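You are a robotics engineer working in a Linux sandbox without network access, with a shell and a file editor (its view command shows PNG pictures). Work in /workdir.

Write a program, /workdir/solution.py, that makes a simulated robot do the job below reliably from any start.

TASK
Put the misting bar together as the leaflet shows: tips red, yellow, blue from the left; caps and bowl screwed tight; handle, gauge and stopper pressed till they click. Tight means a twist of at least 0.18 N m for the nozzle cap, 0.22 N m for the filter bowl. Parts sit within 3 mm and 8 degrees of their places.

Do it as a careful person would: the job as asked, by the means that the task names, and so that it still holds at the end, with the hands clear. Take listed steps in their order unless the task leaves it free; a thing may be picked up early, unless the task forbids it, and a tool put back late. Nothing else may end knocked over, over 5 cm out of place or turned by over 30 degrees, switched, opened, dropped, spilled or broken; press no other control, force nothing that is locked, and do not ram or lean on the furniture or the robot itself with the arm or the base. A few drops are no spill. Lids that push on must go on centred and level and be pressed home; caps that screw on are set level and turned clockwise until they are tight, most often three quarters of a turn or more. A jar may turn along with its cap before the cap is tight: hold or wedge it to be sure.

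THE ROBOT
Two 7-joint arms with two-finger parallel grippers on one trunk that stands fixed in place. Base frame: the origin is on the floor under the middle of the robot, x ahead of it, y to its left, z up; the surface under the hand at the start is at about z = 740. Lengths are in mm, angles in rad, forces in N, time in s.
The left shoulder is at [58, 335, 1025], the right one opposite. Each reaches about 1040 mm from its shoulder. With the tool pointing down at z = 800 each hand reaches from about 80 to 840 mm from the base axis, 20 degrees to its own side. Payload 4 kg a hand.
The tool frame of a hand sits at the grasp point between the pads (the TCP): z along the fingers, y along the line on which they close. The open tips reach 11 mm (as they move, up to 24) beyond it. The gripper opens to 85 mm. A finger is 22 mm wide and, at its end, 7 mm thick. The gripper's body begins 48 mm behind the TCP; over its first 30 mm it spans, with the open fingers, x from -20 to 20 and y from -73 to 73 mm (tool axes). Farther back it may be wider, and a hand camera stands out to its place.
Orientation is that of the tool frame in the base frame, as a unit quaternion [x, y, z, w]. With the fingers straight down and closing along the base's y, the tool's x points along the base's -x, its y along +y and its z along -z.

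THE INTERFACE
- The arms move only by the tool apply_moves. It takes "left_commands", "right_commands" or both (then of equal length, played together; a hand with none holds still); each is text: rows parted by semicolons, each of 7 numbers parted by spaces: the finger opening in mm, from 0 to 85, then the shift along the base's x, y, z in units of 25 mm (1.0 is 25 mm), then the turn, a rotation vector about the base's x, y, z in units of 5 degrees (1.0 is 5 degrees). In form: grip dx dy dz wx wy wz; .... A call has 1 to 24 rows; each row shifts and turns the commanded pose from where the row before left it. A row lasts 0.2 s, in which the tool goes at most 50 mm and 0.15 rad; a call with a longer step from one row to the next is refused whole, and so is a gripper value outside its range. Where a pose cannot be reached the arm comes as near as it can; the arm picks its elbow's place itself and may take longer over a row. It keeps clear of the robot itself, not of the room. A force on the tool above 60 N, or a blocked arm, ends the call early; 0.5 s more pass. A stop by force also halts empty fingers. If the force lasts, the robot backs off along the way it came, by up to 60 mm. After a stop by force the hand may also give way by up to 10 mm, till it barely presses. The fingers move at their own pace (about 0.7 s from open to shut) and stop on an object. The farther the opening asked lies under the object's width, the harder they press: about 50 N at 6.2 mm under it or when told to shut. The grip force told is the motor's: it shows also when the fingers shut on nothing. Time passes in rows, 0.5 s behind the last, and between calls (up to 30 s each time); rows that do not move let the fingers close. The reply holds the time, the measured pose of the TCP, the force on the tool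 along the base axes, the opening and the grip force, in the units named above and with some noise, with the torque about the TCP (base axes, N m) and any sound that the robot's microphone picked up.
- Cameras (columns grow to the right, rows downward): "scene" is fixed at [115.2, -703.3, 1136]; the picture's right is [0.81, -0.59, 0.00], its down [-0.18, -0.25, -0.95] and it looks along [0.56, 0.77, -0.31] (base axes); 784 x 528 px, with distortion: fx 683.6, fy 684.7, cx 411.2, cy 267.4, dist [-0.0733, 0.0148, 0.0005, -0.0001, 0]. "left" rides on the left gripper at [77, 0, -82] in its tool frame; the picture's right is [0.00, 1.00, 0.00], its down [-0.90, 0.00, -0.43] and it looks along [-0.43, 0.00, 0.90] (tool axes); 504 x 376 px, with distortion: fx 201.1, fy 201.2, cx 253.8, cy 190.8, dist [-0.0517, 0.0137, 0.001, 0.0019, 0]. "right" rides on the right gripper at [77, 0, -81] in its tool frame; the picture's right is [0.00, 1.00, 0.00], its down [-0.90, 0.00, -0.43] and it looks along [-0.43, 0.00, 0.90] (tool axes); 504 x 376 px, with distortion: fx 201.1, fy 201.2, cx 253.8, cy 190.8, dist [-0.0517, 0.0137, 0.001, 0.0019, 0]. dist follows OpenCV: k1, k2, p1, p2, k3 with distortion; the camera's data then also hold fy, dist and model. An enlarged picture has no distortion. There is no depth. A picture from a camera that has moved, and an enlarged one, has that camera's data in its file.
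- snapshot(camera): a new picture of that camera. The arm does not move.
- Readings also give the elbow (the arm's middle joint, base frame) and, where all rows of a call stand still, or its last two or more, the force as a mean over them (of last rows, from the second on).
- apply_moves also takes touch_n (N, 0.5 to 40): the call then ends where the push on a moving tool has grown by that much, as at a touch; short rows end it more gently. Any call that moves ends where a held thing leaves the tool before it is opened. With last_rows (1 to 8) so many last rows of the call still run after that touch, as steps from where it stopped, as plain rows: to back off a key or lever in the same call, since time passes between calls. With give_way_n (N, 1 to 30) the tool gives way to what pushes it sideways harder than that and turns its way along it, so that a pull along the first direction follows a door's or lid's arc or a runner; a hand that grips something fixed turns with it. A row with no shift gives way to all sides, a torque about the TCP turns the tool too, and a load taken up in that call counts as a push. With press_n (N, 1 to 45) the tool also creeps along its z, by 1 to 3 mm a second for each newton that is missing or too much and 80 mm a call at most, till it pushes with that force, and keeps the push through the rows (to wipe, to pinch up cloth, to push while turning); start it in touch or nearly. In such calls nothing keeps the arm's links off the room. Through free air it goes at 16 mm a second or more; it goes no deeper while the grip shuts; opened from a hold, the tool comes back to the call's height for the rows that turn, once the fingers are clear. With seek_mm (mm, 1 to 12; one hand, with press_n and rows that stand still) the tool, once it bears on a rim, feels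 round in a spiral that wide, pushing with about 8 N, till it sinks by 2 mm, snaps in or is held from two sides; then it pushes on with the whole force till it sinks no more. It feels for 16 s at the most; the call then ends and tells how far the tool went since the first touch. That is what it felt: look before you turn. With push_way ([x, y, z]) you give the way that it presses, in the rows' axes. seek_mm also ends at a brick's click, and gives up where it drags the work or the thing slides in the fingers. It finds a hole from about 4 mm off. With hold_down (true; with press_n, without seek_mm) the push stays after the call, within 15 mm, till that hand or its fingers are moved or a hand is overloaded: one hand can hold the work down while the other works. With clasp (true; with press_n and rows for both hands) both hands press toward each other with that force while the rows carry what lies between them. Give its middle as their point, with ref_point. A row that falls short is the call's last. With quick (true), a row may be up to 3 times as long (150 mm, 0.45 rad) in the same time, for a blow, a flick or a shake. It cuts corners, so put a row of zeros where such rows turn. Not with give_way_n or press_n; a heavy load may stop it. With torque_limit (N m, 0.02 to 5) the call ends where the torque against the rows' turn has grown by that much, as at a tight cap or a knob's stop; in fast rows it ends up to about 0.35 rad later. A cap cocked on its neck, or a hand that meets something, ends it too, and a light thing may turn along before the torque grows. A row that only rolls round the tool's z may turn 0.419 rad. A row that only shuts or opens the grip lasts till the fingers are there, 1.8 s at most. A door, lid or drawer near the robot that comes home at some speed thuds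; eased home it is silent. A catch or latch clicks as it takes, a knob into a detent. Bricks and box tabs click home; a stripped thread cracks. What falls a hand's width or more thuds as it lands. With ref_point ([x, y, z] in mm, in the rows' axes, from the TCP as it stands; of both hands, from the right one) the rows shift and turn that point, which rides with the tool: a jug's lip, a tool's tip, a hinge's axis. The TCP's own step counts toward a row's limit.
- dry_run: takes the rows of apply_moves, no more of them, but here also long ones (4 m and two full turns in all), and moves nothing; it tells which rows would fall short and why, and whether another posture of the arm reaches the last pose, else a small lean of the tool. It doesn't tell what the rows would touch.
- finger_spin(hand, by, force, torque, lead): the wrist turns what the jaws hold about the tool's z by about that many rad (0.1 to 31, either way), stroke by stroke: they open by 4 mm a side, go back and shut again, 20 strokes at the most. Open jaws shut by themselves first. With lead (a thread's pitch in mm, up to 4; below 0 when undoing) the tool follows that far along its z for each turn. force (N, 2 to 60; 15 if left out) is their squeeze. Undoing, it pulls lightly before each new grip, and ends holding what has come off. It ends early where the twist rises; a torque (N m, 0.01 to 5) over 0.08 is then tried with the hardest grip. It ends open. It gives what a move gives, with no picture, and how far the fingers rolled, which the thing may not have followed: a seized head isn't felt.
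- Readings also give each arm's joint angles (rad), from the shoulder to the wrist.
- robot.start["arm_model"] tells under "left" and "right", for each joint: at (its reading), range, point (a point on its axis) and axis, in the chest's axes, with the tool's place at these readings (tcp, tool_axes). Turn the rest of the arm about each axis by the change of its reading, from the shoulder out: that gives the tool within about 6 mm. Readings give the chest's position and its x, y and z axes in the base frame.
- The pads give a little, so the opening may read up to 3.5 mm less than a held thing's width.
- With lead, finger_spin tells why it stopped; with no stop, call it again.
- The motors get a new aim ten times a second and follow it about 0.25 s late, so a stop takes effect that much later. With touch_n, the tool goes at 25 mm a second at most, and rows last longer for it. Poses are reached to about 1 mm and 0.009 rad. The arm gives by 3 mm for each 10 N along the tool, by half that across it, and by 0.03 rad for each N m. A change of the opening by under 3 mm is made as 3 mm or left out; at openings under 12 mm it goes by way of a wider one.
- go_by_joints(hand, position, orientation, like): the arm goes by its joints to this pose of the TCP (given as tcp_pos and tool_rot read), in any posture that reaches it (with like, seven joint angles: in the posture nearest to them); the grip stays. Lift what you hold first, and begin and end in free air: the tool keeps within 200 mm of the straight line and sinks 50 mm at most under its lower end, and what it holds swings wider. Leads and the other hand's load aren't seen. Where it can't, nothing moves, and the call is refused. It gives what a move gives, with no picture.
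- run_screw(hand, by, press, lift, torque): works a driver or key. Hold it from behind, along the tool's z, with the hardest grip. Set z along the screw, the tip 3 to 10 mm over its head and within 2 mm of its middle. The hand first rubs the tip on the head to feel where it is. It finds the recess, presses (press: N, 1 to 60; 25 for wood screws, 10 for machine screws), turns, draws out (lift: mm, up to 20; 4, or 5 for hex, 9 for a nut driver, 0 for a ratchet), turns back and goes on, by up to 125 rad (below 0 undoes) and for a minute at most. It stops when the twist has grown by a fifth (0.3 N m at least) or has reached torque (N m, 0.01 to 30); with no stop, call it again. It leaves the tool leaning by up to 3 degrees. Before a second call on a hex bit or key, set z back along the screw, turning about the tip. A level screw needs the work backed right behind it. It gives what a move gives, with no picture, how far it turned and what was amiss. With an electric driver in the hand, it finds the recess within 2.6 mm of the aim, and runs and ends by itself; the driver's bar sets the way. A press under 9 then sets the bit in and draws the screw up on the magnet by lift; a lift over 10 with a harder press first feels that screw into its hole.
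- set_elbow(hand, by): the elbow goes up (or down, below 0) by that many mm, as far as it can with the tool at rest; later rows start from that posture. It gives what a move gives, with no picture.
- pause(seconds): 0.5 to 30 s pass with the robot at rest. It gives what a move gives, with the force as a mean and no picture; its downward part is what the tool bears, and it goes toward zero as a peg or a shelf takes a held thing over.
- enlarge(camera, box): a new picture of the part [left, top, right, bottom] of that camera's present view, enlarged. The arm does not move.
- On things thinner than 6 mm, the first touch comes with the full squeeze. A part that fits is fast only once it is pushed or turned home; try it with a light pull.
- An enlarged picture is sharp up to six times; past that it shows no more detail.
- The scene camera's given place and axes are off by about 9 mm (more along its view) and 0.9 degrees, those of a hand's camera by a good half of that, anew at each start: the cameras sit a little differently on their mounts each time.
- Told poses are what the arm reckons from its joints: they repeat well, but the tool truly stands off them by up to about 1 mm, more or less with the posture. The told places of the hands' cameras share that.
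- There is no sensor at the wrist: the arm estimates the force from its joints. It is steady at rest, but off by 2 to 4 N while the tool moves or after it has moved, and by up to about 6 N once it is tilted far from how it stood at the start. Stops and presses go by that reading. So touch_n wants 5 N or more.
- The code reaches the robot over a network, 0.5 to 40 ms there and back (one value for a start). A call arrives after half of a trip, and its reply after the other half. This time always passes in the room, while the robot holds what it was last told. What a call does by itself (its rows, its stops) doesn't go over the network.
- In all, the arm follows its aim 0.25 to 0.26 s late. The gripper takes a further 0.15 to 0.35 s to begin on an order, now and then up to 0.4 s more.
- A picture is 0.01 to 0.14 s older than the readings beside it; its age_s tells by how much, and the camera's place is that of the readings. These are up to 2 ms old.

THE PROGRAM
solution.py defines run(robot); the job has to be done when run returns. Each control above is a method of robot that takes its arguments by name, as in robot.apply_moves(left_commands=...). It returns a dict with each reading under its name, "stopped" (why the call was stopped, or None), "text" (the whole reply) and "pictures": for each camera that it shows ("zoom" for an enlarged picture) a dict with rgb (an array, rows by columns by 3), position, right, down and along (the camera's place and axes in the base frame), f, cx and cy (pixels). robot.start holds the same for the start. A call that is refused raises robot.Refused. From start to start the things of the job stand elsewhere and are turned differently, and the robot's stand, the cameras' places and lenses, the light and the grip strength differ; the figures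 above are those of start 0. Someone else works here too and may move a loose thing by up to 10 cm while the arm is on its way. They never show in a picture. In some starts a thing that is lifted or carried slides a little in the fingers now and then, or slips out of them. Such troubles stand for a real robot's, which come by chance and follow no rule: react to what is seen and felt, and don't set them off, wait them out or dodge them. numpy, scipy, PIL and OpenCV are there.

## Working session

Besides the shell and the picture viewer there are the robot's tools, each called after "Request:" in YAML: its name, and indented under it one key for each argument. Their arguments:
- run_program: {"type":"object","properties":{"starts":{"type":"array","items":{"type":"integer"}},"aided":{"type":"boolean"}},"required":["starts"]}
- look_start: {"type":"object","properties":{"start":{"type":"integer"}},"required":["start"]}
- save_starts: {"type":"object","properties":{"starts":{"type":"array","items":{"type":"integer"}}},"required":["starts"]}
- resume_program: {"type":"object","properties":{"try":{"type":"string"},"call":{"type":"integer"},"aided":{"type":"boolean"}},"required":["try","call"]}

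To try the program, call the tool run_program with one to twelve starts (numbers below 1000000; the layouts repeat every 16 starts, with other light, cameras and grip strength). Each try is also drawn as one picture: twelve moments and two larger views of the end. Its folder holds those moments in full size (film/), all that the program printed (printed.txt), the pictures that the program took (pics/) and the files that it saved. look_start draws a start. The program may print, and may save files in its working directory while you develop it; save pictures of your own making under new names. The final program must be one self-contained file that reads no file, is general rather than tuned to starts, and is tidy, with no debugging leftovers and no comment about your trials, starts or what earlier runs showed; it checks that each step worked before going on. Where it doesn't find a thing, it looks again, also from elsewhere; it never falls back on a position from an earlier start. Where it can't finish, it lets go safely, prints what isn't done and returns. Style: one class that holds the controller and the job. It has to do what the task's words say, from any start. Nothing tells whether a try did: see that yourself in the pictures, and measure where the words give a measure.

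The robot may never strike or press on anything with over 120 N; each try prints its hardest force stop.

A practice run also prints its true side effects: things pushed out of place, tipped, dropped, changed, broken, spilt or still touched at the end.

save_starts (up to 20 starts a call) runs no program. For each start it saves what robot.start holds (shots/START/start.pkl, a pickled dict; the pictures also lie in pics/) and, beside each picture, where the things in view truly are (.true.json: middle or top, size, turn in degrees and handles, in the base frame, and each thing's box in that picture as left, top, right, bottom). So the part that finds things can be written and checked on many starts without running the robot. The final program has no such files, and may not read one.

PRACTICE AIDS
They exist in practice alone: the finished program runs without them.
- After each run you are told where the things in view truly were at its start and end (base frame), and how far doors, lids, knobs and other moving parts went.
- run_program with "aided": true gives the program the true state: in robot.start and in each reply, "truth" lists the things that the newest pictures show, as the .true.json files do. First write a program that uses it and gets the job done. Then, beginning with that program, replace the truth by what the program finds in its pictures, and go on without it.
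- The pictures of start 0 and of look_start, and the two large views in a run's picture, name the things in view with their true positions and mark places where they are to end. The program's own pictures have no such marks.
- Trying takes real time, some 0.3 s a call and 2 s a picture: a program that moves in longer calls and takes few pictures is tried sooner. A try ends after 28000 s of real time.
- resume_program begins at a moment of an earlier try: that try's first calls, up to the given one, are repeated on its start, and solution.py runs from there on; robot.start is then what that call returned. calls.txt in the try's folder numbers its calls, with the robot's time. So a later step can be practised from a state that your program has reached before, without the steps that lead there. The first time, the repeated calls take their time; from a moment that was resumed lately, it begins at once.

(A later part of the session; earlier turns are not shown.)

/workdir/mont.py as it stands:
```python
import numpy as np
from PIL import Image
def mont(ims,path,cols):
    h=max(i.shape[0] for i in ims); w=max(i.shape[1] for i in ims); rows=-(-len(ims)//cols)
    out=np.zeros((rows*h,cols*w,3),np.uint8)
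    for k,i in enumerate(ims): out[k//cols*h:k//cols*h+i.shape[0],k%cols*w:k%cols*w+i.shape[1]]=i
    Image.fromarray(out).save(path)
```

```bash
cd /workdir && cat src/e_planning.py
```

```text
# ---------------------------------------------------------------- planning

BEARINGS = np.arange(0, 360, 15)
TURNS_ABOUT = pose(yawed(BEARINGS), np.zeros(3))
CAMERA = np.array([77.0, 0.0, -81.0])
SHOULDERS = {hand: np.array([58.0, 335.0 * side, 1025.0]) for hand, side in SIDES.items()}
PARKING = {hand: pose(yawed(60 * side) @ DOWN, [330, 430 * side, 1080]) for hand, side in SIDES.items()}
WRIST = 309.5  # how far the wrist lies behind the TCP
OPEN_BY, SQUEEZE, HOVER = 9.0, 4.0, 45.0
RING_RADIUS, RING_TILT = 20.3, 22.0
# A grip has the width that it holds, the openings for coming near, holding and letting go, and the depth
# by which the fingers feel on for what the part lies on.
BY_THE_WALL = Record(width=7.7, near=13.0, tight=0.0, loose=16.0, beyond=4.5)
FROM_INSIDE = Record(width=17.8, near=4.0, tight=22.0, loose=14.0, beyond=3.0)


def posture(hand, tool):
    """The arm's reach to the wrist, the wrist's bend and the hand's roll (0 to 360), with the elbow up and out."""
    way = tool.t - WRIST * tool.R[..., 2] - SHOULDERS[hand]
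    reach = np.linalg.norm(way, axis=-1, keepdims=True)
    along = np.minimum((421 ** 2 - 314 ** 2 + reach ** 2) / (2 * reach), 420)
    up = unit(UP - way * way[..., 2:] / reach ** 2)
    out = 0.87 * up + 0.5 * SIDES[hand] * np.cross(up, way / reach)
    back = (unit((along / reach - 1) * way + np.sqrt(421 ** 2 - along ** 2) * out)[..., None] * tool.R).sum(-2)
    return reach[..., 0], angle(back, -UP), -SIDES[hand] * heading(back) % 360


def strain(hand, tool):
    """A cost that grows toward the limits of the arm and is infinite past them."""
    reach, bend, roll = posture(hand, tool)
    across = -SIDES[hand] * (tool.t - WRIST * tool.R[..., 2])[..., 1]
    slant = angle(tool.R[..., 2], -UP)
    excess = np.stack([(reach - 670) / 60, (360 - reach) / 70, (bend - 92) / 24, (35 - bend) / 36,
                       (np.abs(roll - 180) - 130) / 42, (across - 50) / 400, (slant - 60) / 45]).clip(0)
    return np.where(excess.max(0) > 1, np.inf, 3 * (excess ** 2).sum(0) + (slant / 60) ** 2)


def margins(heights):
    """A height map grown by 1, 3, 6, 10 and 22 mm."""
    maps = [grown(heights, 1)]
    for radius in (2, 3, 4):
        maps.append(grown(maps[-1], radius))
    return maps + [cv2.dilate(maps[-1], np.ones((25, 25), np.uint8))]


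def headroom(R, t, points, maps):
    """For each map and pose, the least height of the points over the map."""
    world = points.astype(np.float32) @ np.swapaxes(R, 1, 2).astype(np.float32) + t[:, None].astype(np.float32)
    index = np.ravel_multi_index(cells(world), MAP_SIZE)
    return np.array([(world[..., 2] - heights.take(index)).min(1) for heights in maps])


def crowding(tool, openings, maps, worth):
    """A cost for each pose that grows as the gripper nears the mapped things; infinite where it would touch."""
    R, t = tool.R.reshape(-1, 3, 3), tool.t.reshape(-1, 3)
    cost = np.where(np.ravel(worth), 0.0, np.inf)
    fingers = finger_points(*openings)
    tests = ((fingers[::23], maps[:1], [0.3], [np.inf]), (BODY_POINTS, maps[2:], [4, 8, 18], [np.inf, 1.5, 0.7]),
             (fingers, maps[:4], [0.3, 0.6, 0.9, 1.4], [np.inf, 2.5, 1.0, 0.3]))
    for points, levels, needed, costs in tests:
        alive = np.flatnonzero(np.isfinite(cost))
        for first in range(0, len(alive), 200):
            some = alive[first:first + 200]
            cost[some] += np.where(headroom(R[some], t[some], points, levels).T < needed, costs, 0).sum(1)
    return cost.reshape(np.shape(worth))


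def pad_places(shape, width, R, line):
    """Places of the tool, turned by R, at which its pads cover the line and nothing else of it meets the shape."""
    tip, depths, places = tip_reach(width), np.arange(-14.0, 22, 0.8), []
    gripper = Record(boxes=np.concatenate([finger_boxes(width + 1.2), BODY_BOXES[:1]]) + [(-1, 1), (0, 0), (-1, 1)],
                     section=None)
    for side in (0, -3.5, 3.5, -6.5, 6.5, -9, 9):
        t = line.mean(0) - np.c_[side + 0 * depths, 0 * depths, tip - depths] @ R.T
        under = (line - t[:, None]) @ R
        covered = (np.abs(under[..., 0]) < 10.2) & (under[..., 2] < tip - 0.8)
        overlap, past = covered.sum(1), tip - np.where(covered, under[..., 2], tip).min(1)
        costs = 2.5 * (1 - np.minimum(overlap / min(len(line), 16), 1)) + 0.06 * abs(side) + 0.3 * (past < 4.5)
        good = np.flatnonzero((overlap >= 6) & (past > 2.6))
        good = good[~inside(gripper, (shape.few[:400] - t[good, None]) @ R).any(1)]
        if len(good):
            best = good[costs[good].argmin()]
            places += [(R, t[k], costs[k]) for k in {good[0], good[(good < best).sum() // 2], best}]
    return places


@lru_cache(None)
def grasps(name):
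    """Each grip of a part with the tool's poses for it in the part's frame, by way and bearing, and their costs."""
    model, flips = KINDS[name], yawed([0, 180]) @ DOWN
    shape, lines = model.shape, []
    if name == "ring":
        over_middle = pose(DOWN[None, None], [[[0, 0, tip_reach(FROM_INSIDE.width) + 1.5]]])
        return [(FROM_INSIDE, compose(TURNS_ABOUT, over_middle), np.zeros((1, len(BEARINGS))))]
    for width, low, high, *bearing in model.grips:
        turns = (yawed(sum(bearing)) @ tilted(np.arange(0, 181, 15))[:, None] @ flips).reshape(-1, 3, 3)
        lines.append((width, turns, np.outer(steps(low, high, min(1, (high - low) / 7)), UP), 1.5 * len(lines)))
    if model.round and shape.bounds[2, 1] < 60:
        by_its_ends = shape.middle + np.outer(np.linspace(-1, 1, 6), [0, 1, 0])
        lines.append((shape.bounds[2, 1], turn([np.pi / 2, 0, 0]) @ flips, by_its_ends, 2.5))
    result = []
    for width, turns, line, cost in lines:
        ways = [place for R in turns for place in pad_places(shape, width, R, line)]
        R, t, costs = (np.array(column)[:, None] for column in zip(*ways))
        grip = Record(width=width, near=width + OPEN_BY, tight=width - SQUEEZE, loose=width + OPEN_BY, beyond=0.0)
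        allowed = np.where(model.round | (BEARINGS % 180 == 0), cost, np.inf)
        result.append((grip, compose(TURNS_ABOUT, pose(R, t)), costs + allowed))
    return result


@lru_cache(None)
def ring_pinches():
    """The ring's grasps by its wall; it swings in the fingers unless they stand about square to it."""
    lean, pitch, flip, by_corner = lattice([-13, 0, 3, 5, 8, 13, 20], [-20, 0, 20], [90, -90], [0, 1]).T
    R = (tilted(lean) @ yawed(flip) @ tilted(pitch) @ DOWN)[:, None]
    holds = pose(R, [RING_RADIUS, 0, 2] + (1 - tip_reach(BY_THE_WALL.width)) * R[..., 2]
                 + (8 * by_corner * np.sign(pitch))[:, None, None] * R[..., 0])
    costs = (lean / 16) ** 2 + (pitch / 20) ** 2 + 4 * by_corner
    return [(BY_THE_WALL, compose(TURNS_ABOUT, holds), np.tile(costs[:, None], len(BEARINGS)))]


def askew(tool):
    """A cost where one finger stands higher than the other."""
    return np.where(np.abs(tool.R[..., 2, 1]) > 0.45, np.inf, 3 * np.abs(tool.R[..., 2, 1]))


def poor_sight(tool):
    """A cost where the camera would see what the hand holds from too low."""
    return 3 * (np.maximum(angle(tool.R @ CAMERA, UP) - 50, 0) / 30) ** 2


def pose_costs(tool, openings, maps, extra):
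    """For each hand, the cost of each of these poses of the tool."""
    strains = {hand: strain(hand, tool) + extra for hand in HANDS}
    near = crowding(tool, openings, maps, np.isfinite(np.minimum(*strains.values())))
    return {hand: cost + near for hand, cost in strains.items()}


def visits(tools, opening, maps, extra=0.0):
    """Ways that lead to one of these poses of the tool, cheapest first."""
    costs = pose_costs(tools, [opening], maps, extra)
    return sorted((Record(cost=costs[hand][k], hand=hand, take=pose(tools.R[k], tools.t[k]), put=None)
                   for hand in HANDS for k in np.flatnonzero(np.isfinite(costs[hand]))), key=lambda way: way.cost)


def transfers(part, targets, maps, grips=None):
    """Ways to take a part to one of the targets, cheapest first."""
    ways = []
    for grip, holds, costs in grips or grasps(part.name):
        take = compose(part, holds)
        taking = pose_costs(take, [grip.near], maps, costs + askew(take))
        usable = np.isfinite(np.minimum(*taking.values())).any(1, keepdims=True)
        for target in targets:
            put = compose(target, holds)
            turns = np.where((BEARINGS[:, None] - BEARINGS) % target.symmetry == 0, 0, np.inf)
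            putting = pose_costs(put, [max(grip.loose, grip.width), grip.width], maps,
                                 np.where(usable, askew(put) + poor_sight(put) + target.cost, np.inf))
            for hand in HANDS:
                roll = np.abs(posture(hand, take)[2][:, :, None] - posture(hand, put)[2][:, None]) / 300
                total = taking[hand][:, :, None] + putting[hand][:, None] + turns + roll
                ends, total = total.argmin(2), total.min(2)
                for way, start in zip(*np.unravel_index(np.argsort(total, None)[:150], total.shape)):
                    if np.isfinite(total[way, start]):
                        ways.append(Record(cost=total[way, start], hand=hand, grip=grip, target=target,
                                           take=pose(take.R[way, start], take.t[way, start]),
                                           put=pose(put.R[way, ends[way, start]], put.t[way, ends[way, start]])))
    return sorted(ways, key=lambda way: way.cost)


def cheapest(ways):
    return min((way.cost for way in ways), default=np.inf)


def alike(a, b):
    """Whether two ways ask nearly the same of the arm."""
    return all(apart(p, q) < 45 for p, q in ((a.take, b.take), (a.put, b.put)) if p and q)


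def between(a, b, count):
    """Poses in equal steps from a, which is left out, to b."""
    share = np.arange(1, count + 1)[:, None] / count
    return pose(turn(share * twist(b.R @ a.R.T)) @ a.R, a.t + share * (b.t - a.t))


def swing_and_yaw(R):
    swing = unit(np.cross(-UP, R[:, 2])) * np.radians(angle(-UP, R[:, 2]))
    return swing, heading(turn(-swing) @ -R[:, 0])


def raised(hand, tool, level):
    """The tool lifted to a level, and drawn in as far as the arm would be overstretched there."""
    high = shifted(tool, max(level - tool.t[2], 0) * UP)
    excess = max(posture(hand, high)[0] - max(posture(hand, tool)[0] - 1, 715), 0) * (level > tool.t[2])
    return shifted(high, 1.1 * excess * unit((SHOULDERS[hand] - tool.t) * [1, 1, 0]))


def route(hand, start, goal, roll, points, heights, other_way=False):
    """Poses from start to goal: up, across with the points clear of the map, and down.

    The hand turns the way that keeps its roll within range, or else the other way round.
    """
    (swing, yaw), (last_swing, last_yaw) = swing_and_yaw(start.R), swing_and_yaw(goal.R)

    def crossing(spin, level, count):
        share = np.linspace(0, 1, count + 1)
        ends = raised(hand, start, level).t, raised(hand, goal, level).t
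        return pose(turn(swing + np.outer(share, last_swing - swing)) @ yawed(yaw + share * spin) @ DOWN,
                    ends[0] + np.outer(share, ends[1] - ends[0]))

    spin = wrapped(last_yaw - yaw)
    rolls = np.unwrap(np.r_[roll, posture(hand, crossing(spin, 900, 24))[2]], period=360)
    spin += 360 * SIDES[hand] * np.floor(rolls[-1] / 360)
    if other_way:
        spin -= 360 * np.sign(spin)
    for level in (0, 840, 870, 900, 940, 980, 1030, 1080, 1130):
        path = crossing(spin, level, 60)
        if headroom(path.R, path.t, points, [heights]).min() > 14:
            break
    path = crossing(spin, level, int(abs(spin) / 60 + np.linalg.norm(last_swing - swing) + 1))
    return [pose(R, t) for R, t in zip(path.R, path.t)] + [goal]


def row(opening, a, b):
    """The row of a move that takes the tool from pose a to pose b."""
    numbers = np.r_[opening, (b.t - a.t) / 25, np.degrees(twist(b.R @ a.R.T)) / 5]
    return " ".join(f"{number:.4f}" for number in numbers)


def short_steps(start, path, stride):
    """The path cut into steps that a row can take."""
    poses = [start]
    for goal in path:
        spin = twist(goal.R @ poses[-1].R.T)
        length = np.linalg.norm(goal.t - poses[-1].t)
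        fine = between(poses[-1], goal, int(np.ceil(max(length / stride, np.linalg.norm(spin) / 0.145, 0.1))))
        if length > 0.05 or np.linalg.norm(spin) > 0.001:
            poses += [pose(R, t) for R, t in zip(fine.R, fine.t)]
    return poses


def vantage(point, R, distance):
    """The pose of the tool, turned by R, from which its camera sees a point well clear of the fingers."""
    return pose(R, point - R @ (CAMERA + distance * unit([-0.36, 0, 1])))


def vantages(point, distance, maps, earlier):
    """Ways to a clear view of a point that is unlike the earlier views."""
    swings = [np.zeros(3)] + [np.radians(slant) * yawed(way)[:, 0]
                              for slant in (18, 36, 54) for way in range(0, 360, 30)]
    tools = vantage(point, (turn(swings)[:, None] @ yawed(BEARINGS[::2]) @ DOWN).reshape(-1, 3, 3), distance)
    ways = unit(tools.t + tools.R @ CAMERA - point)
    lines = point + ways[:, None] * SIGHT_STEPS[8:]
    hidden = (lines[..., 2] < maps[1][cells(lines)] + 5).any(1)
    alike = sum(np.exp(-(angle(ways, view.eye - point) / 30) ** 2) for view in earlier)
    return visits(tools, 85, maps, 4 * hidden + 4 * alike + (angle(ways, UP) / 50) ** 2)


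def free_spot(heights):
    """A place on the open table that both hands reach well."""
    room = cv2.distanceTransform((heights < TABLE + 1).astype(np.uint8), cv2.DIST_L2, 3)
    spots = lattice(np.arange(400.0, 640, 10), np.arange(-300.0, 301, 10), [TABLE])
    return spots[(np.minimum(room[cells(spots)], 85) - np.linalg.norm(spots[:, :2] - [500, 0], axis=1) / 7).argmax()]


def as_target(thing, entry=0.0, base=None, cost=0.0):
    """A pose to put a part in: entry is how far it slides into its place, base the thing that takes it."""
    symmetry = BEARINGS[1] if KINDS[thing.name].round and not base else KINDS[thing.name].symmetry
    return Record(**{**vars(thing), "entry": entry, "base": base, "cost": cost, "symmetry": symmetry})


def seat_of(bar, name, place):
    model, base = KINDS[name], station(bar, place)
    seat = make(name, model.shape, bar.R @ yawed(90 * (name == "handle")), base.t + model.seat * UP)
    return as_target(seat, model.mouth - model.seat, base)


def aim_at(seat):
    """Where a part is let go of: the ring drops from the top of the thread, the others are set right in."""
    return as_target(shifted(seat, seat.entry * UP), 0.0, seat.base) if seat.name == "ring" else seat


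def lay_bys(name, heights):
    """Poses in which a part can be put down on the open table."""
    model, spot = KINDS[name], free_spot(heights)
    lying = [tilt for tilt in model.rests if 45 < tilt < 135][:1]
    turns = [yawed(yaw) @ tilted(tilt) for tilt in [0] + lying
             for yaw in ((180, 135, 225, 90, 270) if tilt or not model.round else (0,))]
    return [as_target(resting(name, R, spot, TABLE), cost=2.0 + 2 * (R[2, 2] > 0.9) * len(lying)) for R in turns]


def tumbles(part, heights):
    """Poses just over the open table that turn an overturned part well toward upright; it settles when let go."""
    tilt, spot = angle(part.R[:, 2], UP), free_spot(heights)
    return [as_target(resting(part.name, yawed(yaw) @ tilted(max(tilt - by, 0)), spot, TABLE + 9), cost=-by / 8)
            for by in (105, 90, 75) for yaw in range(0, 360, 45) if tilt > 80]


def detours(part, seat, maps):
    """Ways to put a part down so that it can be taken afresh; their costs include the way on to the seat."""
    stops = lay_bys(part.name, maps[0])
    for stop in stops:
        stop.cost += cheapest(transfers(stop, [seat], maps))
    return (transfers(part, [stop for stop in stops if np.isfinite(stop.cost)], maps)
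            or transfers(part, tumbles(part, maps[0]), maps))


def rough_holds(part, maps, pitch=5):
    """Ways to get the fingers round a part at any bearing, which leave it to settle between them as they close."""
    ways, points = [], placed(part, part.shape.few)
    lean, side, depth = lattice(np.arange(-45, 46, 15), np.linspace(-8.5, 8.5, 7), [2.5, 4.5, 7, 12]).T
    for R in yawed(np.arange(0, 360, pitch)):
        across = points @ R[:, 1]
        centre = middle(part) + (across.min() + np.ptp(across) / 2 - middle(part) @ R[:, 1]) * R[:, 1]
        opening = np.ptp(across) + OPEN_BY
        if opening <= 85:
            grip = Record(width=None, near=opening, tight=0.0, loose=min(opening + 6, 85), beyond=0.0)
            turns = R @ tilted(lean) @ DOWN
            tools = pose(turns, centre - (turns @ np.c_[side, 0 * side, tip_reach(opening) - depth][..., None])[..., 0])
            aslant = abs(np.sin(2 * np.radians(angle(R[:, 1], part.R[:, 2]))))
            for way in visits(tools, opening, maps, 2 * aslant + (side / 7) ** 2 + 5 / depth):
                ways.append(Record(grip=grip, **vars(way)))
    return sorted(ways, key=lambda way: way.cost)


def rakes(part, maps):
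    """Ways to draw a part along with the closed fingers, best to where they can then get round it."""
    ways, points, centre = [], placed(part, part.shape.few), middle(part)
    top, tips = points[:, 2].max(), box_skin(np.array([(-11, 11), (-7, 7), (tip_reach(0) - 9, tip_reach(0))]), 1.5)
    surface = stamp(np.full(MAP_SIZE, points[:, 2].min() + 3, np.float32), [part])
    turns = np.array([turn(np.radians(lean)) @ yawed(yaw) @ DOWN for yaw in range(0, 360, 90)
                      for lean in lattice([-30, -15, 0, 15, 30], [0, 15, 30], [0])])
    for R in yawed(np.arange(0, 360, 7.5)):
        track = points + np.arange(0, 42, 2)[:, None, None] * R[:, 0]
        buried = (maps[0][cells(track)] > track[..., 2] + 1).mean(1)
        length = 2 * np.argmax(np.r_[buried > buried[0] + 0.06, True]) - 2
        if length < 10:
            continue
        stroke, rear = length * R[:, 0], ((centre - points) @ R[:, 0]).max()
        onward = min(cheapest(rough_holds(shifted(part, stroke), maps, 15)), 12 + stroke[0] / 8) - length / 20
        spots = np.r_[centre[:2], top] + lattice(-np.linspace(5, rear + 13, 5), [-9, -5, 0, 5, 9], [0]) @ R.T
        tools = pose(np.tile(R @ turns, (len(spots), 1, 1)), np.repeat(spots, len(turns), 0))
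        tools.t -= tip_reach(0) * tools.R[..., 2]
        drop = headroom(tools.R, tools.t, tips, [surface])[0]
        tools.t[:, 2] -= drop
        extra = onward + 3 * np.exp(-drop / 5) + np.abs((tools.t - centre) @ R[:, 1]) / 8
        for share in (0.35, 0.7, 1):
            extra += crowding(shifted(tools, share * stroke), [0], maps, np.isfinite(extra)) / 3
        for way in visits(tools, 0, maps, extra)[:20]:
            ways.append(Record(**{**vars(way), "take": shifted(way.take, -2 * UP), "stroke": stroke}))
    return sorted(ways, key=lambda way: way.cost)


def landing(tool, load, target):
    """The pose of the tool, nearest to the given one, that puts its load in the target pose."""
    R, symmetry = tool.R @ load.R, target.symmetry
    R = turn(unit(np.cross(R[:, 2], target.R[:, 2])) * np.radians(angle(R[:, 2], target.R[:, 2]))) @ R
    spin = heading(R[:, 0] @ target.R)
    return compose(pose(target.R @ yawed(round(spin / symmetry) * symmetry), target.t), inverse(load))


def hover(tool, part=None, entry=0.0):
    """The pose over the tool's at which the fingers, or the foot of their load, are well clear of a part's place."""
    top = placed(part, part.shape.few)[:, 2].max() if part else 0
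    return shifted(tool, max(HOVER + entry, top + 45 - tool.t[2]) * UP)


def is_level(ring):
    return abs(ring.R[2, 2]) > 0.98


def is_on_post(ring):
    return is_level(ring) and TABLE + 32 < middle(ring)[2] < TABLE + 40


def ring_stops(ring, seat, maps):
    """Level places near the ring, on a tray or the table, from which it can be taken on to its seat."""
    spots, patch, stops = ring.t + flat_shifts(330, 6), flat_shifts(30, 7.5), []
    ground = maps[0][cells(spots[:, None] + patch[np.linalg.norm(patch, axis=1) < 31])]
    spots[:, 2] = ground.max(1)
    tools = {hand: pose(np.tile(PARKING[hand].R, (len(spots), 1, 1)), spots + 25 * UP) for hand in HANDS}
    costs = np.minimum(*(strain(hand, tools[hand]) for hand in HANDS)) + np.linalg.norm(spots - ring.t, axis=1) / 40
    costs[(np.ptp(ground, axis=1) > 1.5) | (spots[:, 2] > TABLE + 25) | (spots[:, 0] < 400)] = np.inf
    while len(stops) < 8 and np.isfinite(costs.min()):
        flat = make("ring", ring.shape, np.eye(3), spots[costs.argmin()])
        onward = cheapest(transfers(flat, [aim_at(seat)], maps))
        stops.append(as_target(shifted(flat, 4 * UP), cost=costs.min() + onward))
        costs[np.linalg.norm(spots - flat.t, axis=1) < 35 + 10 * len(stops)] = np.inf
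    return sorted(stops, key=lambda stop: stop.cost)[:3]


def ring_presses(ring, seat, maps):
    """Ways to press one side of the ring off its post with the closed fingers, so that the other can be pinched."""
    ways, slants, stops = [], np.arange(-18, 25, 6.0), ring_stops(ring, seat, maps)
    for bearing in BEARINGS:
        tipped = make("ring", ring.shape, yawed(bearing + 180) @ tilted(-RING_TILT),
                      ring.t + yawed(bearing) @ [4, 0, -1.8])
        onward = min(cheapest(transfers(tipped, stops, maps, ring_pinches())), 30)
        R = yawed(bearing) @ tilted(-slants)
        tips = ring.t + yawed(bearing) @ [22.5, 0, 3.5] + 11 * R[:, :, 0] + tip_reach(0) * R[:, :, 2]
        for flip in yawed([0, 180]):
            for way in visits(pose(R @ flip @ DOWN, tips), 0, maps, onward + ((slants - 9) / 25) ** 2):
                way.take, way.outcome = shifted(way.take, -7 * UP), tipped
                ways.append(way)
    return sorted(ways, key=lambda way: way.cost)


STEPS = ([("strainer", f"nozzle {k}") for k in (1, 2, 3)]
         + [("red tip", "nozzle 1"), ("yellow tip", "nozzle 2"), ("blue tip", "nozzle 3")]
         + [("cap", f"nozzle {k}") for k in (1, 2, 3)]
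         + [("ring", "filter"), ("cartridge", "filter"), ("bowl", "filter")]
         + [("handle", "valve"), ("gauge", "gauge"), ("stopper", "drain")])
# The least twist of the screwed parts in N m, and the opening at which the pads slip at about twice that.
THREADS = {"cap": (0.18, 0.0), "bowl": (0.22, 41.0)}
THREAD_DEPTH, THREAD_TURN = 6.0, 1100.0
# The height over their foot at which the parts that click in are pressed.
CLICKS = {"handle": 15.3, "gauge": 42.0, "stopper": 32.0}
FASTENED = (*THREADS, *CLICKS)
```

Request:
run_program:
  starts: [53202,64409,66010,67611,69212,70813,72414,74015,80000,81601,84803,86404]

```text
start 53202: the program ran to its end; ended at 1107 s after 681 calls; force stops 0; side effects: none; picture: runs/030_start53202/film.png
truly, at the start (base frame, mm): nozzle strainer middle [440.0, -307.0, 754.0], turned -132.0 degrees; nozzle strainer middle [457.0, -539.0, 754.0], turned -168.0 degrees; nozzle strainer middle [772.0, -212.0, 754.0], turned 126.0 degrees; red spray tip middle [760.0, -424.0, 748.0], turned 82.0 degrees; yellow spray tip middle [765.0, -341.0, 752.0], turned -142.0 degrees; blue spray tip middle [665.0, -525.0, 752.0], turned 88.0 degrees; sealing ring middle [754.0, 4.0, 776.0], turned -91.0 degrees; filter cartridge middle [493.0, 52.0, 769.0], turned 114.0 degrees; nozzle cap middle [468.0, -199.0, 752.0], turned -59.0 degrees; nozzle cap middle [537.0, -427.0, 752.0], turned 3.0 degrees; nozzle cap middle [735.0, -506.0, 752.0], turned -162.0 degrees; filter bowl middle [541.0, 242.0, 764.0], turned 55.0 degrees; valve handle middle [648.0, -186.0, 749.0], turned 172.0 degrees; pressure gauge middle [662.0, -91.0, 761.0], turned 170.0 degrees; drain stopper middle [701.0, -238.0, 747.0], turned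 136.0 degrees; green spray tip middle [632.0, -348.0, 770.0], turned -99.0 degrees
truly, at the end (base frame, mm): nozzle strainer middle [567.0, -225.0, 802.0], turned -147.0 degrees; nozzle strainer middle [554.0, -299.0, 802.0], turned 127.0 degrees; red spray tip middle [581.0, -152.0, 822.0], turned -106.0 degrees; yellow spray tip middle [568.0, -225.0, 822.0], turned -119.0 degrees; blue spray tip middle [554.0, -299.0, 822.0], turned 110.0 degrees; sealing ring middle [618.0, 59.0, 798.0], turned -17.0 degrees; filter cartridge middle [618.0, 60.0, 837.0], turned 90.0 degrees; nozzle cap middle [567.0, -226.0, 810.0], turned -85.0 degrees; nozzle cap middle [580.0, -152.0, 810.0], turned 15.0 degrees; nozzle cap middle [554.0, -300.0, 810.0], turned -149.0 degrees; filter bowl middle [618.0, 60.0, 838.0], turned -10.0 degrees; valve handle middle [605.0, -14.0, 804.0], turned 79.0 degrees; pressure gauge middle [593.0, -80.0, 809.0], turned -102.0 degrees; drain stopper middle [544.0, -360.0, 804.0], turned -143.0 degrees; green spray tip middle [632.0, -348.0, 770.0], turned -99.0 degrees
cap for nozzle 2: it isn't where it was
stopper for drain: it lies otherwise than it seemed
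The misting bar is complete.

start 64409: the simulator could not run this start; take another

start 66010: the simulator could not run this start; take another

start 67611: the simulator could not run this start; take another

start 69212: the program ran to its end; ended at 1211 s after 775 calls; force stops 0; side effects: none; picture: runs/030_start69212/film.png
truly, at the start (base frame, mm): nozzle strainer middle [550.0, -239.0, 754.0], turned -137.0 degrees; nozzle strainer middle [376.0, -383.0, 754.0], turned -78.0 degrees; nozzle strainer middle [851.0, -208.0, 754.0], turned -47.0 degrees; red spray tip middle [600.0, -338.0, 752.0], turned -108.0 degrees; yellow spray tip middle [677.0, -71.0, 764.0], turned -37.0 degrees; blue spray tip middle [642.0, -422.0, 752.0], turned -170.0 degrees; sealing ring middle [829.0, 117.0, 776.0], turned -97.0 degrees; filter cartridge middle [748.0, 430.0, 769.0], turned 35.0 degrees; nozzle cap middle [515.0, -495.0, 752.0], turned -154.0 degrees; nozzle cap middle [724.0, -529.0, 752.0], turned 42.0 degrees; nozzle cap middle [428.0, -199.0, 752.0], turned 157.0 degrees; filter bowl middle [831.0, 261.0, 764.0], turned 127.0 degrees; valve handle middle [754.0, 165.0, 749.0], turned -177.0 degrees; pressure gauge middle [501.0, -3.0, 761.0], turned -163.0 degrees; drain stopper middle [526.0, 207.0, 747.0], turned -102.0 degrees
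truly, at the end (base frame, mm): nozzle strainer middle [609.0, -242.0, 802.0], turned 172.0 degrees; red spray tip middle [632.0, -93.0, 822.0], turned -99.0 degrees; yellow spray tip middle [620.0, -167.0, 822.0], turned -41.0 degrees; blue spray tip middle [608.0, -242.0, 822.0], turned -165.0 degrees; sealing ring middle [667.0, 119.0, 798.0], turned -7.0 degrees; filter cartridge middle [666.0, 120.0, 837.0], turned 9.0 degrees; nozzle cap middle [620.0, -167.0, 810.0], turned -149.0 degrees; nozzle cap middle [608.0, -241.0, 810.0], turned 61.0 degrees; nozzle cap middle [632.0, -93.0, 810.0], turned 112.0 degrees; filter bowl middle [667.0, 119.0, 838.0], turned -3.0 degrees; valve handle middle [655.0, 45.0, 804.0], turned -99.0 degrees; pressure gauge middle [644.0, -21.0, 809.0], turned -100.0 degrees; drain stopper middle [599.0, -302.0, 804.0], turned 156.0 degrees
strainer for nozzle 1: the part slipped out of the fingers
red tip for nozzle 1: the arm fell short
cap for nozzle 3: the part slipped out of the fingers
The misting bar is complete.

start 70813: the simulator could not run this start; take another

start 72414: the simulator could not run this start; take another

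start 74015: the simulator could not run this start; take another

start 80000: the simulator could not run this start; take another

start 81601: the simulator could not run this start; take another

start 84803: the program ran to its end; ended at 1082 s after 671 calls; force stops 0; side effects: none; picture: runs/030_start84803/film.png
truly, at the start (base frame, mm): nozzle strainer middle [489.0, -143.0, 754.0], turned -41.0 degrees; nozzle strainer middle [751.0, -10.0, 754.0], turned -52.0 degrees; nozzle strainer middle [571.0, -329.0, 754.0], turned -48.0 degrees; red spray tip middle [596.0, -268.0, 748.0], turned -163.0 degrees; yellow spray tip middle [719.0, -51.0, 752.0], turned -169.0 degrees; blue spray tip middle [808.0, -315.0, 752.0], turned 54.0 degrees; sealing ring middle [758.0, 280.0, 776.0], turned -92.0 degrees; filter cartridge middle [563.0, 254.0, 769.0], turned 30.0 degrees; nozzle cap middle [846.0, -150.0, 752.0], turned -127.0 degrees; nozzle cap middle [536.0, -246.0, 752.0], turned -161.0 degrees; nozzle cap middle [481.0, 53.0, 752.0], turned -99.0 degrees; filter bowl middle [488.0, 332.0, 764.0], turned 71.0 degrees; valve handle middle [524.0, 164.0, 749.0], turned 58.0 degrees; pressure gauge middle [768.0, 47.0, 761.0], turned 86.0 degrees; drain stopper middle [701.0, 70.0, 747.0], turned 29.0 degrees; green spray tip middle [709.0, -170.0, 770.0], turned -93.0 degrees
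truly, at the end (base frame, mm): nozzle strainer middle [617.0, -85.0, 802.0], turned -60.0 degrees; nozzle strainer middle [615.0, -159.0, 802.0], turned -40.0 degrees; nozzle strainer middle [619.0, -8.0, 802.0], turned -37.0 degrees; red spray tip middle [619.0, -9.0, 822.0], turned 123.0 degrees; yellow spray tip middle [617.0, -84.0, 822.0], turned -167.0 degrees; blue spray tip middle [615.0, -159.0, 822.0], turned 69.0 degrees; sealing ring middle [626.0, 206.0, 798.0], turned -31.0 degrees; filter cartridge middle [626.0, 206.0, 837.0], turned 42.0 degrees; nozzle cap middle [615.0, -159.0, 810.0], turned -117.0 degrees; nozzle cap middle [617.0, -84.0, 810.0], turned 177.0 degrees; nozzle cap middle [619.0, -9.0, 810.0], turned -144.0 degrees; filter bowl middle [625.0, 206.0, 838.0], turned -2.0 degrees; valve handle middle [623.0, 131.0, 804.0], turned 88.0 degrees; pressure gauge middle [621.0, 64.0, 809.0], turned -92.0 degrees; drain stopper middle [613.0, -220.0, 804.0], turned -65.0 degrees
gauge for gauge: the part slipped out of the fingers
gauge for gauge: the gauge sits askew
The misting bar is complete.

start 86404: the simulator could not run this start; take another
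```

```bash
cd /workdir; df -h . /tmp; du -sh runs; ls -d runs/030*; for d in runs/030*; do echo $d; ls $d | tr '\n' ' '; echo; done; free -g; nproc; ps aux --sort=-%mem | head -8
```

```text
Filesystem      Size  Used Avail Use% Mounted on
/dev/vda        252G  5.4G   76G   7% /
/dev/vda        252G  5.4G   76G   7% /
3.9G	runs
runs/030_start53202
runs/030_start64409
runs/030_start66010
runs/030_start67611
runs/030_start69212
runs/030_start70813
runs/030_start72414
runs/030_start74015
runs/030_start80000
runs/030_start81601
runs/030_start84803
runs/030_start86404
runs/030_start53202
calls.txt film film.png pics printed.txt solution.py 
runs/030_start64409
pics printed.txt solution.py 
runs/030_start66010
pics printed.txt solution.py 
runs/030_start67611
pics printed.txt solution.py 
runs/030_start69212
calls.txt film film.png pics printed.txt solution.py 
runs/030_start70813
pics printed.txt solution.py 
runs/030_start72414
pics printed.txt solution.py 
runs/030_start74015
pics printed.txt solution.py 
runs/030_start80000
pics printed.txt solution.py 
runs/030_start81601
pics printed.txt solution.py 
runs/030_start84803
calls.txt film film.png pics printed.txt solution.py 
runs/030_start86404
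pics printed.txt solution.py 
               total        used        free      shared  buff/cache   available
Mem:               3           0           3           0           0           3
Swap:              0           0           0
2
USER       PID %CPU %MEM    VSZ   RSS TTY      STAT START   TIME COMMAND
root         1  0.5  0.3  66688 14664 ?        S<Ll Jan03   2:38 /process_api --firecracker-init --addr 0.0.0.0:2024 --max-ws-buffer-size 32768 --block-local-connections --log-vsock-port 5002 --control-vsock-port 5001 --listen-vsock-port 2024 --tcp-readiness-only --auth-required
agent    17324  0.0  0.1   7112  4204 ?        R    04:49   0:00 ps aux --sort=-%mem
agent    17325  0.0  0.0   7696  3260 ?        S    04:49   0:00 head -8
agent     1393  0.0  0.0   5944  3160 ?        Ss   Jan03   0:00 bash /dev/fd/3
agent    17291  0.0  0.0   5944  3160 ?        S    04:49   0:00 bash /dev/fd/3
agent    17292  0.0  0.0   5684  2864 ?        S    04:49   0:00 bash /dev/fd/3
```

```bash
cd /workdir && for d in runs/030*; do echo "$d pics=$(ls $d/pics | wc -l) last=$(ls $d/pics | tail -1) $(stat -c %y $d/printed.txt | cut -c12-19) $(stat -c %y $d/pics/$(ls $d/pics | tail -1) | cut -c12-19)"; cat $d/printed.txt | head -5; done
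```

```text
runs/030_start53202 pics=314 last=734_zoom.png 04:44:17 00:00:00
cap for nozzle 2: it isn't where it was
stopper for drain: it lies otherwise than it seemed
The misting bar is complete.
runs/030_start64409 pics=110 last=091_zoom.png 03:51:44 00:00:00
runs/030_start66010 pics=110 last=091_zoom.png 03:51:45 00:00:00
runs/030_start67611 pics=114 last=093_zoom.png 03:52:15 00:00:00
runs/030_start69212 pics=394 last=833_zoom.png 04:48:08 00:00:00
strainer for nozzle 1: the part slipped out of the fingers
red tip for nozzle 1: the arm fell short
cap for nozzle 3: the part slipped out of the fingers
The misting bar is complete.
runs/030_start70813 pics=114 last=093_zoom.png 03:51:43 00:00:00
runs/030_start72414 pics=114 last=092_zoom.png 03:52:09 00:00:00
runs/030_start74015 pics=114 last=093_zoom.png 03:51:17 00:00:00
runs/030_start80000 pics=114 last=093_zoom.png 03:52:12 00:00:00
runs/030_start81601 pics=114 last=092_zoom.png 03:51:48 00:00:00
runs/030_start84803 pics=320 last=725_zoom.png 04:44:12 00:00:00
gauge for gauge: the part slipped out of the fingers
gauge for gauge: the gauge sits askew
The misting bar is complete.
runs/030_start86404 pics=114 last=093_zoom.png 03:52:12 00:00:00
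```

```bash
cd /workdir && dmesg 2>&1 | tail -20; cat dev/off.py; cat t50.py; ls
```

```text
bash: line 223: dmesg: command not found
import sys,pickle,glob,time
sys.path.insert(0,'/workdir')
from mont import mont
import numpy as np, cv2
np.set_printoptions(precision=2,suppress=True,linewidth=170)
exec(''.join(open(f).read() for f in sorted(glob.glob('/workdir/src/*.py'))))
def oldviews(run,ids=None,M=None):
    ps=[pickle.load(open(f,'rb')) for f in sorted(glob.glob(f'/workdir/runs/{run}/p*.pkl'))]
    G={h:white_balance([p for p in ps if p['cam']==h and p['f']<300][1]['rgb']) for h in HANDS}; vs=[]; T={}
    for i,p in enumerate(ps):
        for t in p.get('truth') or []: T[t['name'],tuple(t['centre'])]=t
        if p['cam']=='scene' or ids is not None and i not in ids: continue
        v=read_picture(p,G[p['cam']]); v.hand=p['cam']; v.rgb=p['rgb']; v.tool=Record(R=p['R'],t=p['tcp']); v.blockers=np.concatenate([finger_boxes(85),BODY_BOXES[:1]])+[-2,2]; v.n=i
        if M: remount(v,M[v.hand])
        vs.append(v)
    return vs,list(T.values())
def picture(v): 
    s=v.soft.astype(np.float32)/4000; return (s*s-10).clip(0,255).astype(np.uint8)
def draw(v,things,scale=1,heights=None,col=(0,255,0),gain=1,label=False):
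    im=cv2.resize(cv2.convertScaleAbs(picture(v),alpha=gain),None,fx=scale,fy=scale,interpolation=cv2.INTER_CUBIC)
    for t in things:
        X=placed(t,outline(t.shape,(v.eye-t.t)@t.R,400)[:,:3]); X=X[visible(v,X,heights)]
        for u in (project(v,X)+.5)*scale-.5: cv2.circle(im,(int(u[0]*16),int(u[1]*16)),9,col,-1,cv2.LINE_AA,4)
        if label and len(X): u=project(v,X).max(0)*scale; cv2.putText(im,'%s %.2f'%(t.name[:6],t.score),(int(u[0])-20,int(u[1])+10),0,.4,(255,0,255))
    return im
def crop(v,things,c,mm=70,px=280,**kw):
    s=px/mm/pixels_per_mm(v,c); im=draw(v,things,s,**kw); u=(project(v,c)*s).astype(int); return np.pad(im,((px,px),(px,px),(0,0)))[u[1]+px//2:u[1]+px*3//2,u[0]+px//2:u[0]+px*3//2]
SURVEYS=['008_start%d'%s for s in range(113,117)]+['009_start%d'%s for s in range(117,123)]
M0={'right':np.r_[5.47,.57,-4.5,np.radians([.43,.24,-1.06])],'left':np.r_[.45,1.43,0,np.radians([.21,.46,-.5])]}
TN={'strainer':'nozzle strainer','cap':'nozzle cap','ring':'sealing ring','cartridge':'filter cartridge','bowl':'filter bowl','handle':'valve handle','stopper':'drain stopper','gauge':'pressure gauge'}
def tname(n): return TN.get(n,n.replace(' tip',' spray tip'))
def compare(parts,T):
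    out=[]
    for p in parts:
        c=[t for t in T if t['name']==tname(p.name)]
        if not c: out.append('%s?%.2f'%(p.name,p.score)); continue
        t=min(c,key=lambda t:np.linalg.norm(t['centre']-middle(p))); e=middle(p)-t['centre']; da=angle(p.R[:,2],UP)-t['tilt']
        bad=np.linalg.norm(e)>7 or abs(da)>10
        out.append(('!!%s %.2f e%s tilt %.0f/%.0f'%(p.name,p.score,e.round(),angle(p.R[:,2],UP),t['tilt'])) if bad else '%s %.2f'%(p.name[:4],p.score))
    for n,k in KINDS.items():
        m=k.count-sum(p.name==n for p in parts)
        if m: out.append('!!MISSING %s'%n)
    return ', '.join(out)
def world(run):
    bar,M=pickle.load(open('v/cal.pkl','rb'))[run]; vs,T=oldviews(run,None,M)
    th=[make(n,SURROUNDINGS[n][0],R,t) for n,R,t in pickle.load(open('v/sur.pkl','rb'))[run]]
    return bar,vs,T,th,height_map(bar,th)
import json,os
from PIL import Image
def runviews(run,ns):
    """views of a dev run by call number"""
    d='/workdir/runs/'+run; metas=pickle.load(open(d+'/metas.pkl','rb')); js=[(f,json.load(open(f))) for f in sorted(glob.glob(d+'/pics/*.json'))]; out=[]
    for n in ns:
        k=[i for i,m in enumerate(metas) if m['n']==n][0]; m=metas[k]; p=dict(m['pic'])
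        same=lambda j,p:np.allclose(j['position'],p['position'],atol=.06) and abs(j['f']-p['f'])<.2 and abs(j['cx']-p['cx'])<.2 and abs(j['cy']-p['cy'])<.2 and abs(j.get('age_s',0)-p.get('age_s',0))<1e-3
        f=[f for f,j in js if same(j,p)][0]; p['rgb']=np.array(Image.open(f[:-4]+'png').convert('RGB'))
        v=read_picture(p,m['gains']); v.hand,v.tool,v.blockers,v.truth,v.load,v.n,v.rgb,v.file=m['hand'],m['tool'],m['blockers'],m['truth'],m['load'],n,p['rgb'],f; remount(v,m['mount']); out.append(v)
    return out
def state(run,n=None):
    import gzip
    fs=sorted(glob.glob('/workdir/runs/'+run+'/state*.gz')); f=[f for f in fs if n is None or int(f[-11:-7])<=n][-1]
    st=Record(**pickle.load(gzip.open(f))); st.ground=st.ground.astype(np.float32)/20
    def heavy(n,R,t,l): p=make(n,KINDS[n].shape,R,t); p.leaning=l; return p
    st.loose=[heavy(*t) for t in st.loose]; st.fitted={k:heavy(*t) for k,t in st.fitted.items()}; return st
def true_part(v,name,near=None):
    T=[t for t in v.truth if t['name']==tname(name)]
    t=T[0] if near is None else min(T,key=lambda t:np.linalg.norm(np.array(t['centre'])-near))
    R=yawed(t['yaw']-90)@tilted(t['tilt']) if t['tilt']>45 else np.eye(3); s=KINDS[name].shape
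    return make(name,s,R,np.array(t['centre'])-R@s.middle)
def rings(v,p,L,s):
    im=cv2.resize(v.rgb,None,fx=s,fy=s,interpolation=cv2.INTER_CUBIC); a=np.radians(np.arange(0,360,15))
    for (r,z),col in zip(L,[(255,0,0),(0,255,0),(255,255,0),(255,0,255),(0,255,255)]*3):
        for u in (project(v,placed(p,np.c_[r*np.cos(a),r*np.sin(a),z+0*a]))+.5)*s-.5: cv2.circle(im,(int(u[0]*16),int(u[1]*16)),16,col,-1,cv2.LINE_AA,4)
    return im
exec(open('dev/off.py').read())
ims=[]
for run,lo,hi,p,name in (('029_start6400',1728,1748,(468,175),'gauge'),('029_start6400',1774,1830,(468,175),'gauge'),('029_start6403',2119,2137,(521,93),'gauge'),('029_start6405',1771,1789,(438,48),'gauge'),('029_start6414',1720,1738,(372,300),'gauge'),('029_start6414',1740,1795,(372,300),'gauge'),('029_start6408',1122,1141,(470,154),'ring'),('029_start6400',1322,1340,(500,275),'ring')):
    st=state(run,lo); ms=[m['n'] for m in pickle.load(open(f'runs/{run}/metas.pkl','rb')) if m['pic']['f']>300]
    vs=runviews(run,[n for n in ms if lo<=n<=hi]); known=[q for q in st.loose if q.name!=name]+list(st.fitted.values())
    H=stamp(st.ground.copy(),known); F=find_parts(vs,known,H); print(run,[(f.name,middle(f).round(),round(angle(f.R[:,2],UP)),round(f.score,2)) for f in F])
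    r=identify(name,np.array(p,float),vs,H,KINDS[name].rests[1:] or (0,)); print('   direct',r and (middle(r).round(1),round(angle(r.R[:,2],UP)),round(r.score,2),round(r.evidence,2)))
    if r and name=='gauge': ims+=[crop(v,[shifted(r,o)],middle(r),70,240) for v,o in list(zip(best_views(vs,resting(name,np.eye(3),np.array(p,float),TABLE),3,H),r.offsets))[:2]]
mont(ims,'v/a.png',4)
run='029_start6403'; st=state(run,440)
for ns,th in (([365,379],('strainer','nozzle 2')),([455,467],('red tip','nozzle 1'))):
    seat=seat_of(st.bar,*th); r=find_perched(seat,runviews(run,ns),st.ground); print(middle(r)-middle(seat),angle(r.R[:,2],UP),r.score)
build.py
dev
ed.py
final_v1.py
lg.sh
m2.py
mis.sh
mont.py
pics
pics.py
pp.sh
pq.py
runs
shots
show.sh
solution.py
src
src_bak_0002
start0
sum.sh
t1.py
t10.py
t11.py
t12.py
t13.py
t14.py
t15.py
t16.py
t17.py
t18.py
t19.py
t2.py
t20.py
t21.py
t22.py
t23.py
t24.py
t25.py
t3.py
t30.py
t31.py
t32.py
t33.py
t34.py
t35.py
t36.py
t37.py
t38.py
t39.py
t4.py
t40.py
t41.py
t42.py
t43.py
t44.py
t45.py
t46.py
t47.py
t48.py
t49.py
t5.py
t50.py
t6.py
t7.py
t8.py
t9.py
v
```

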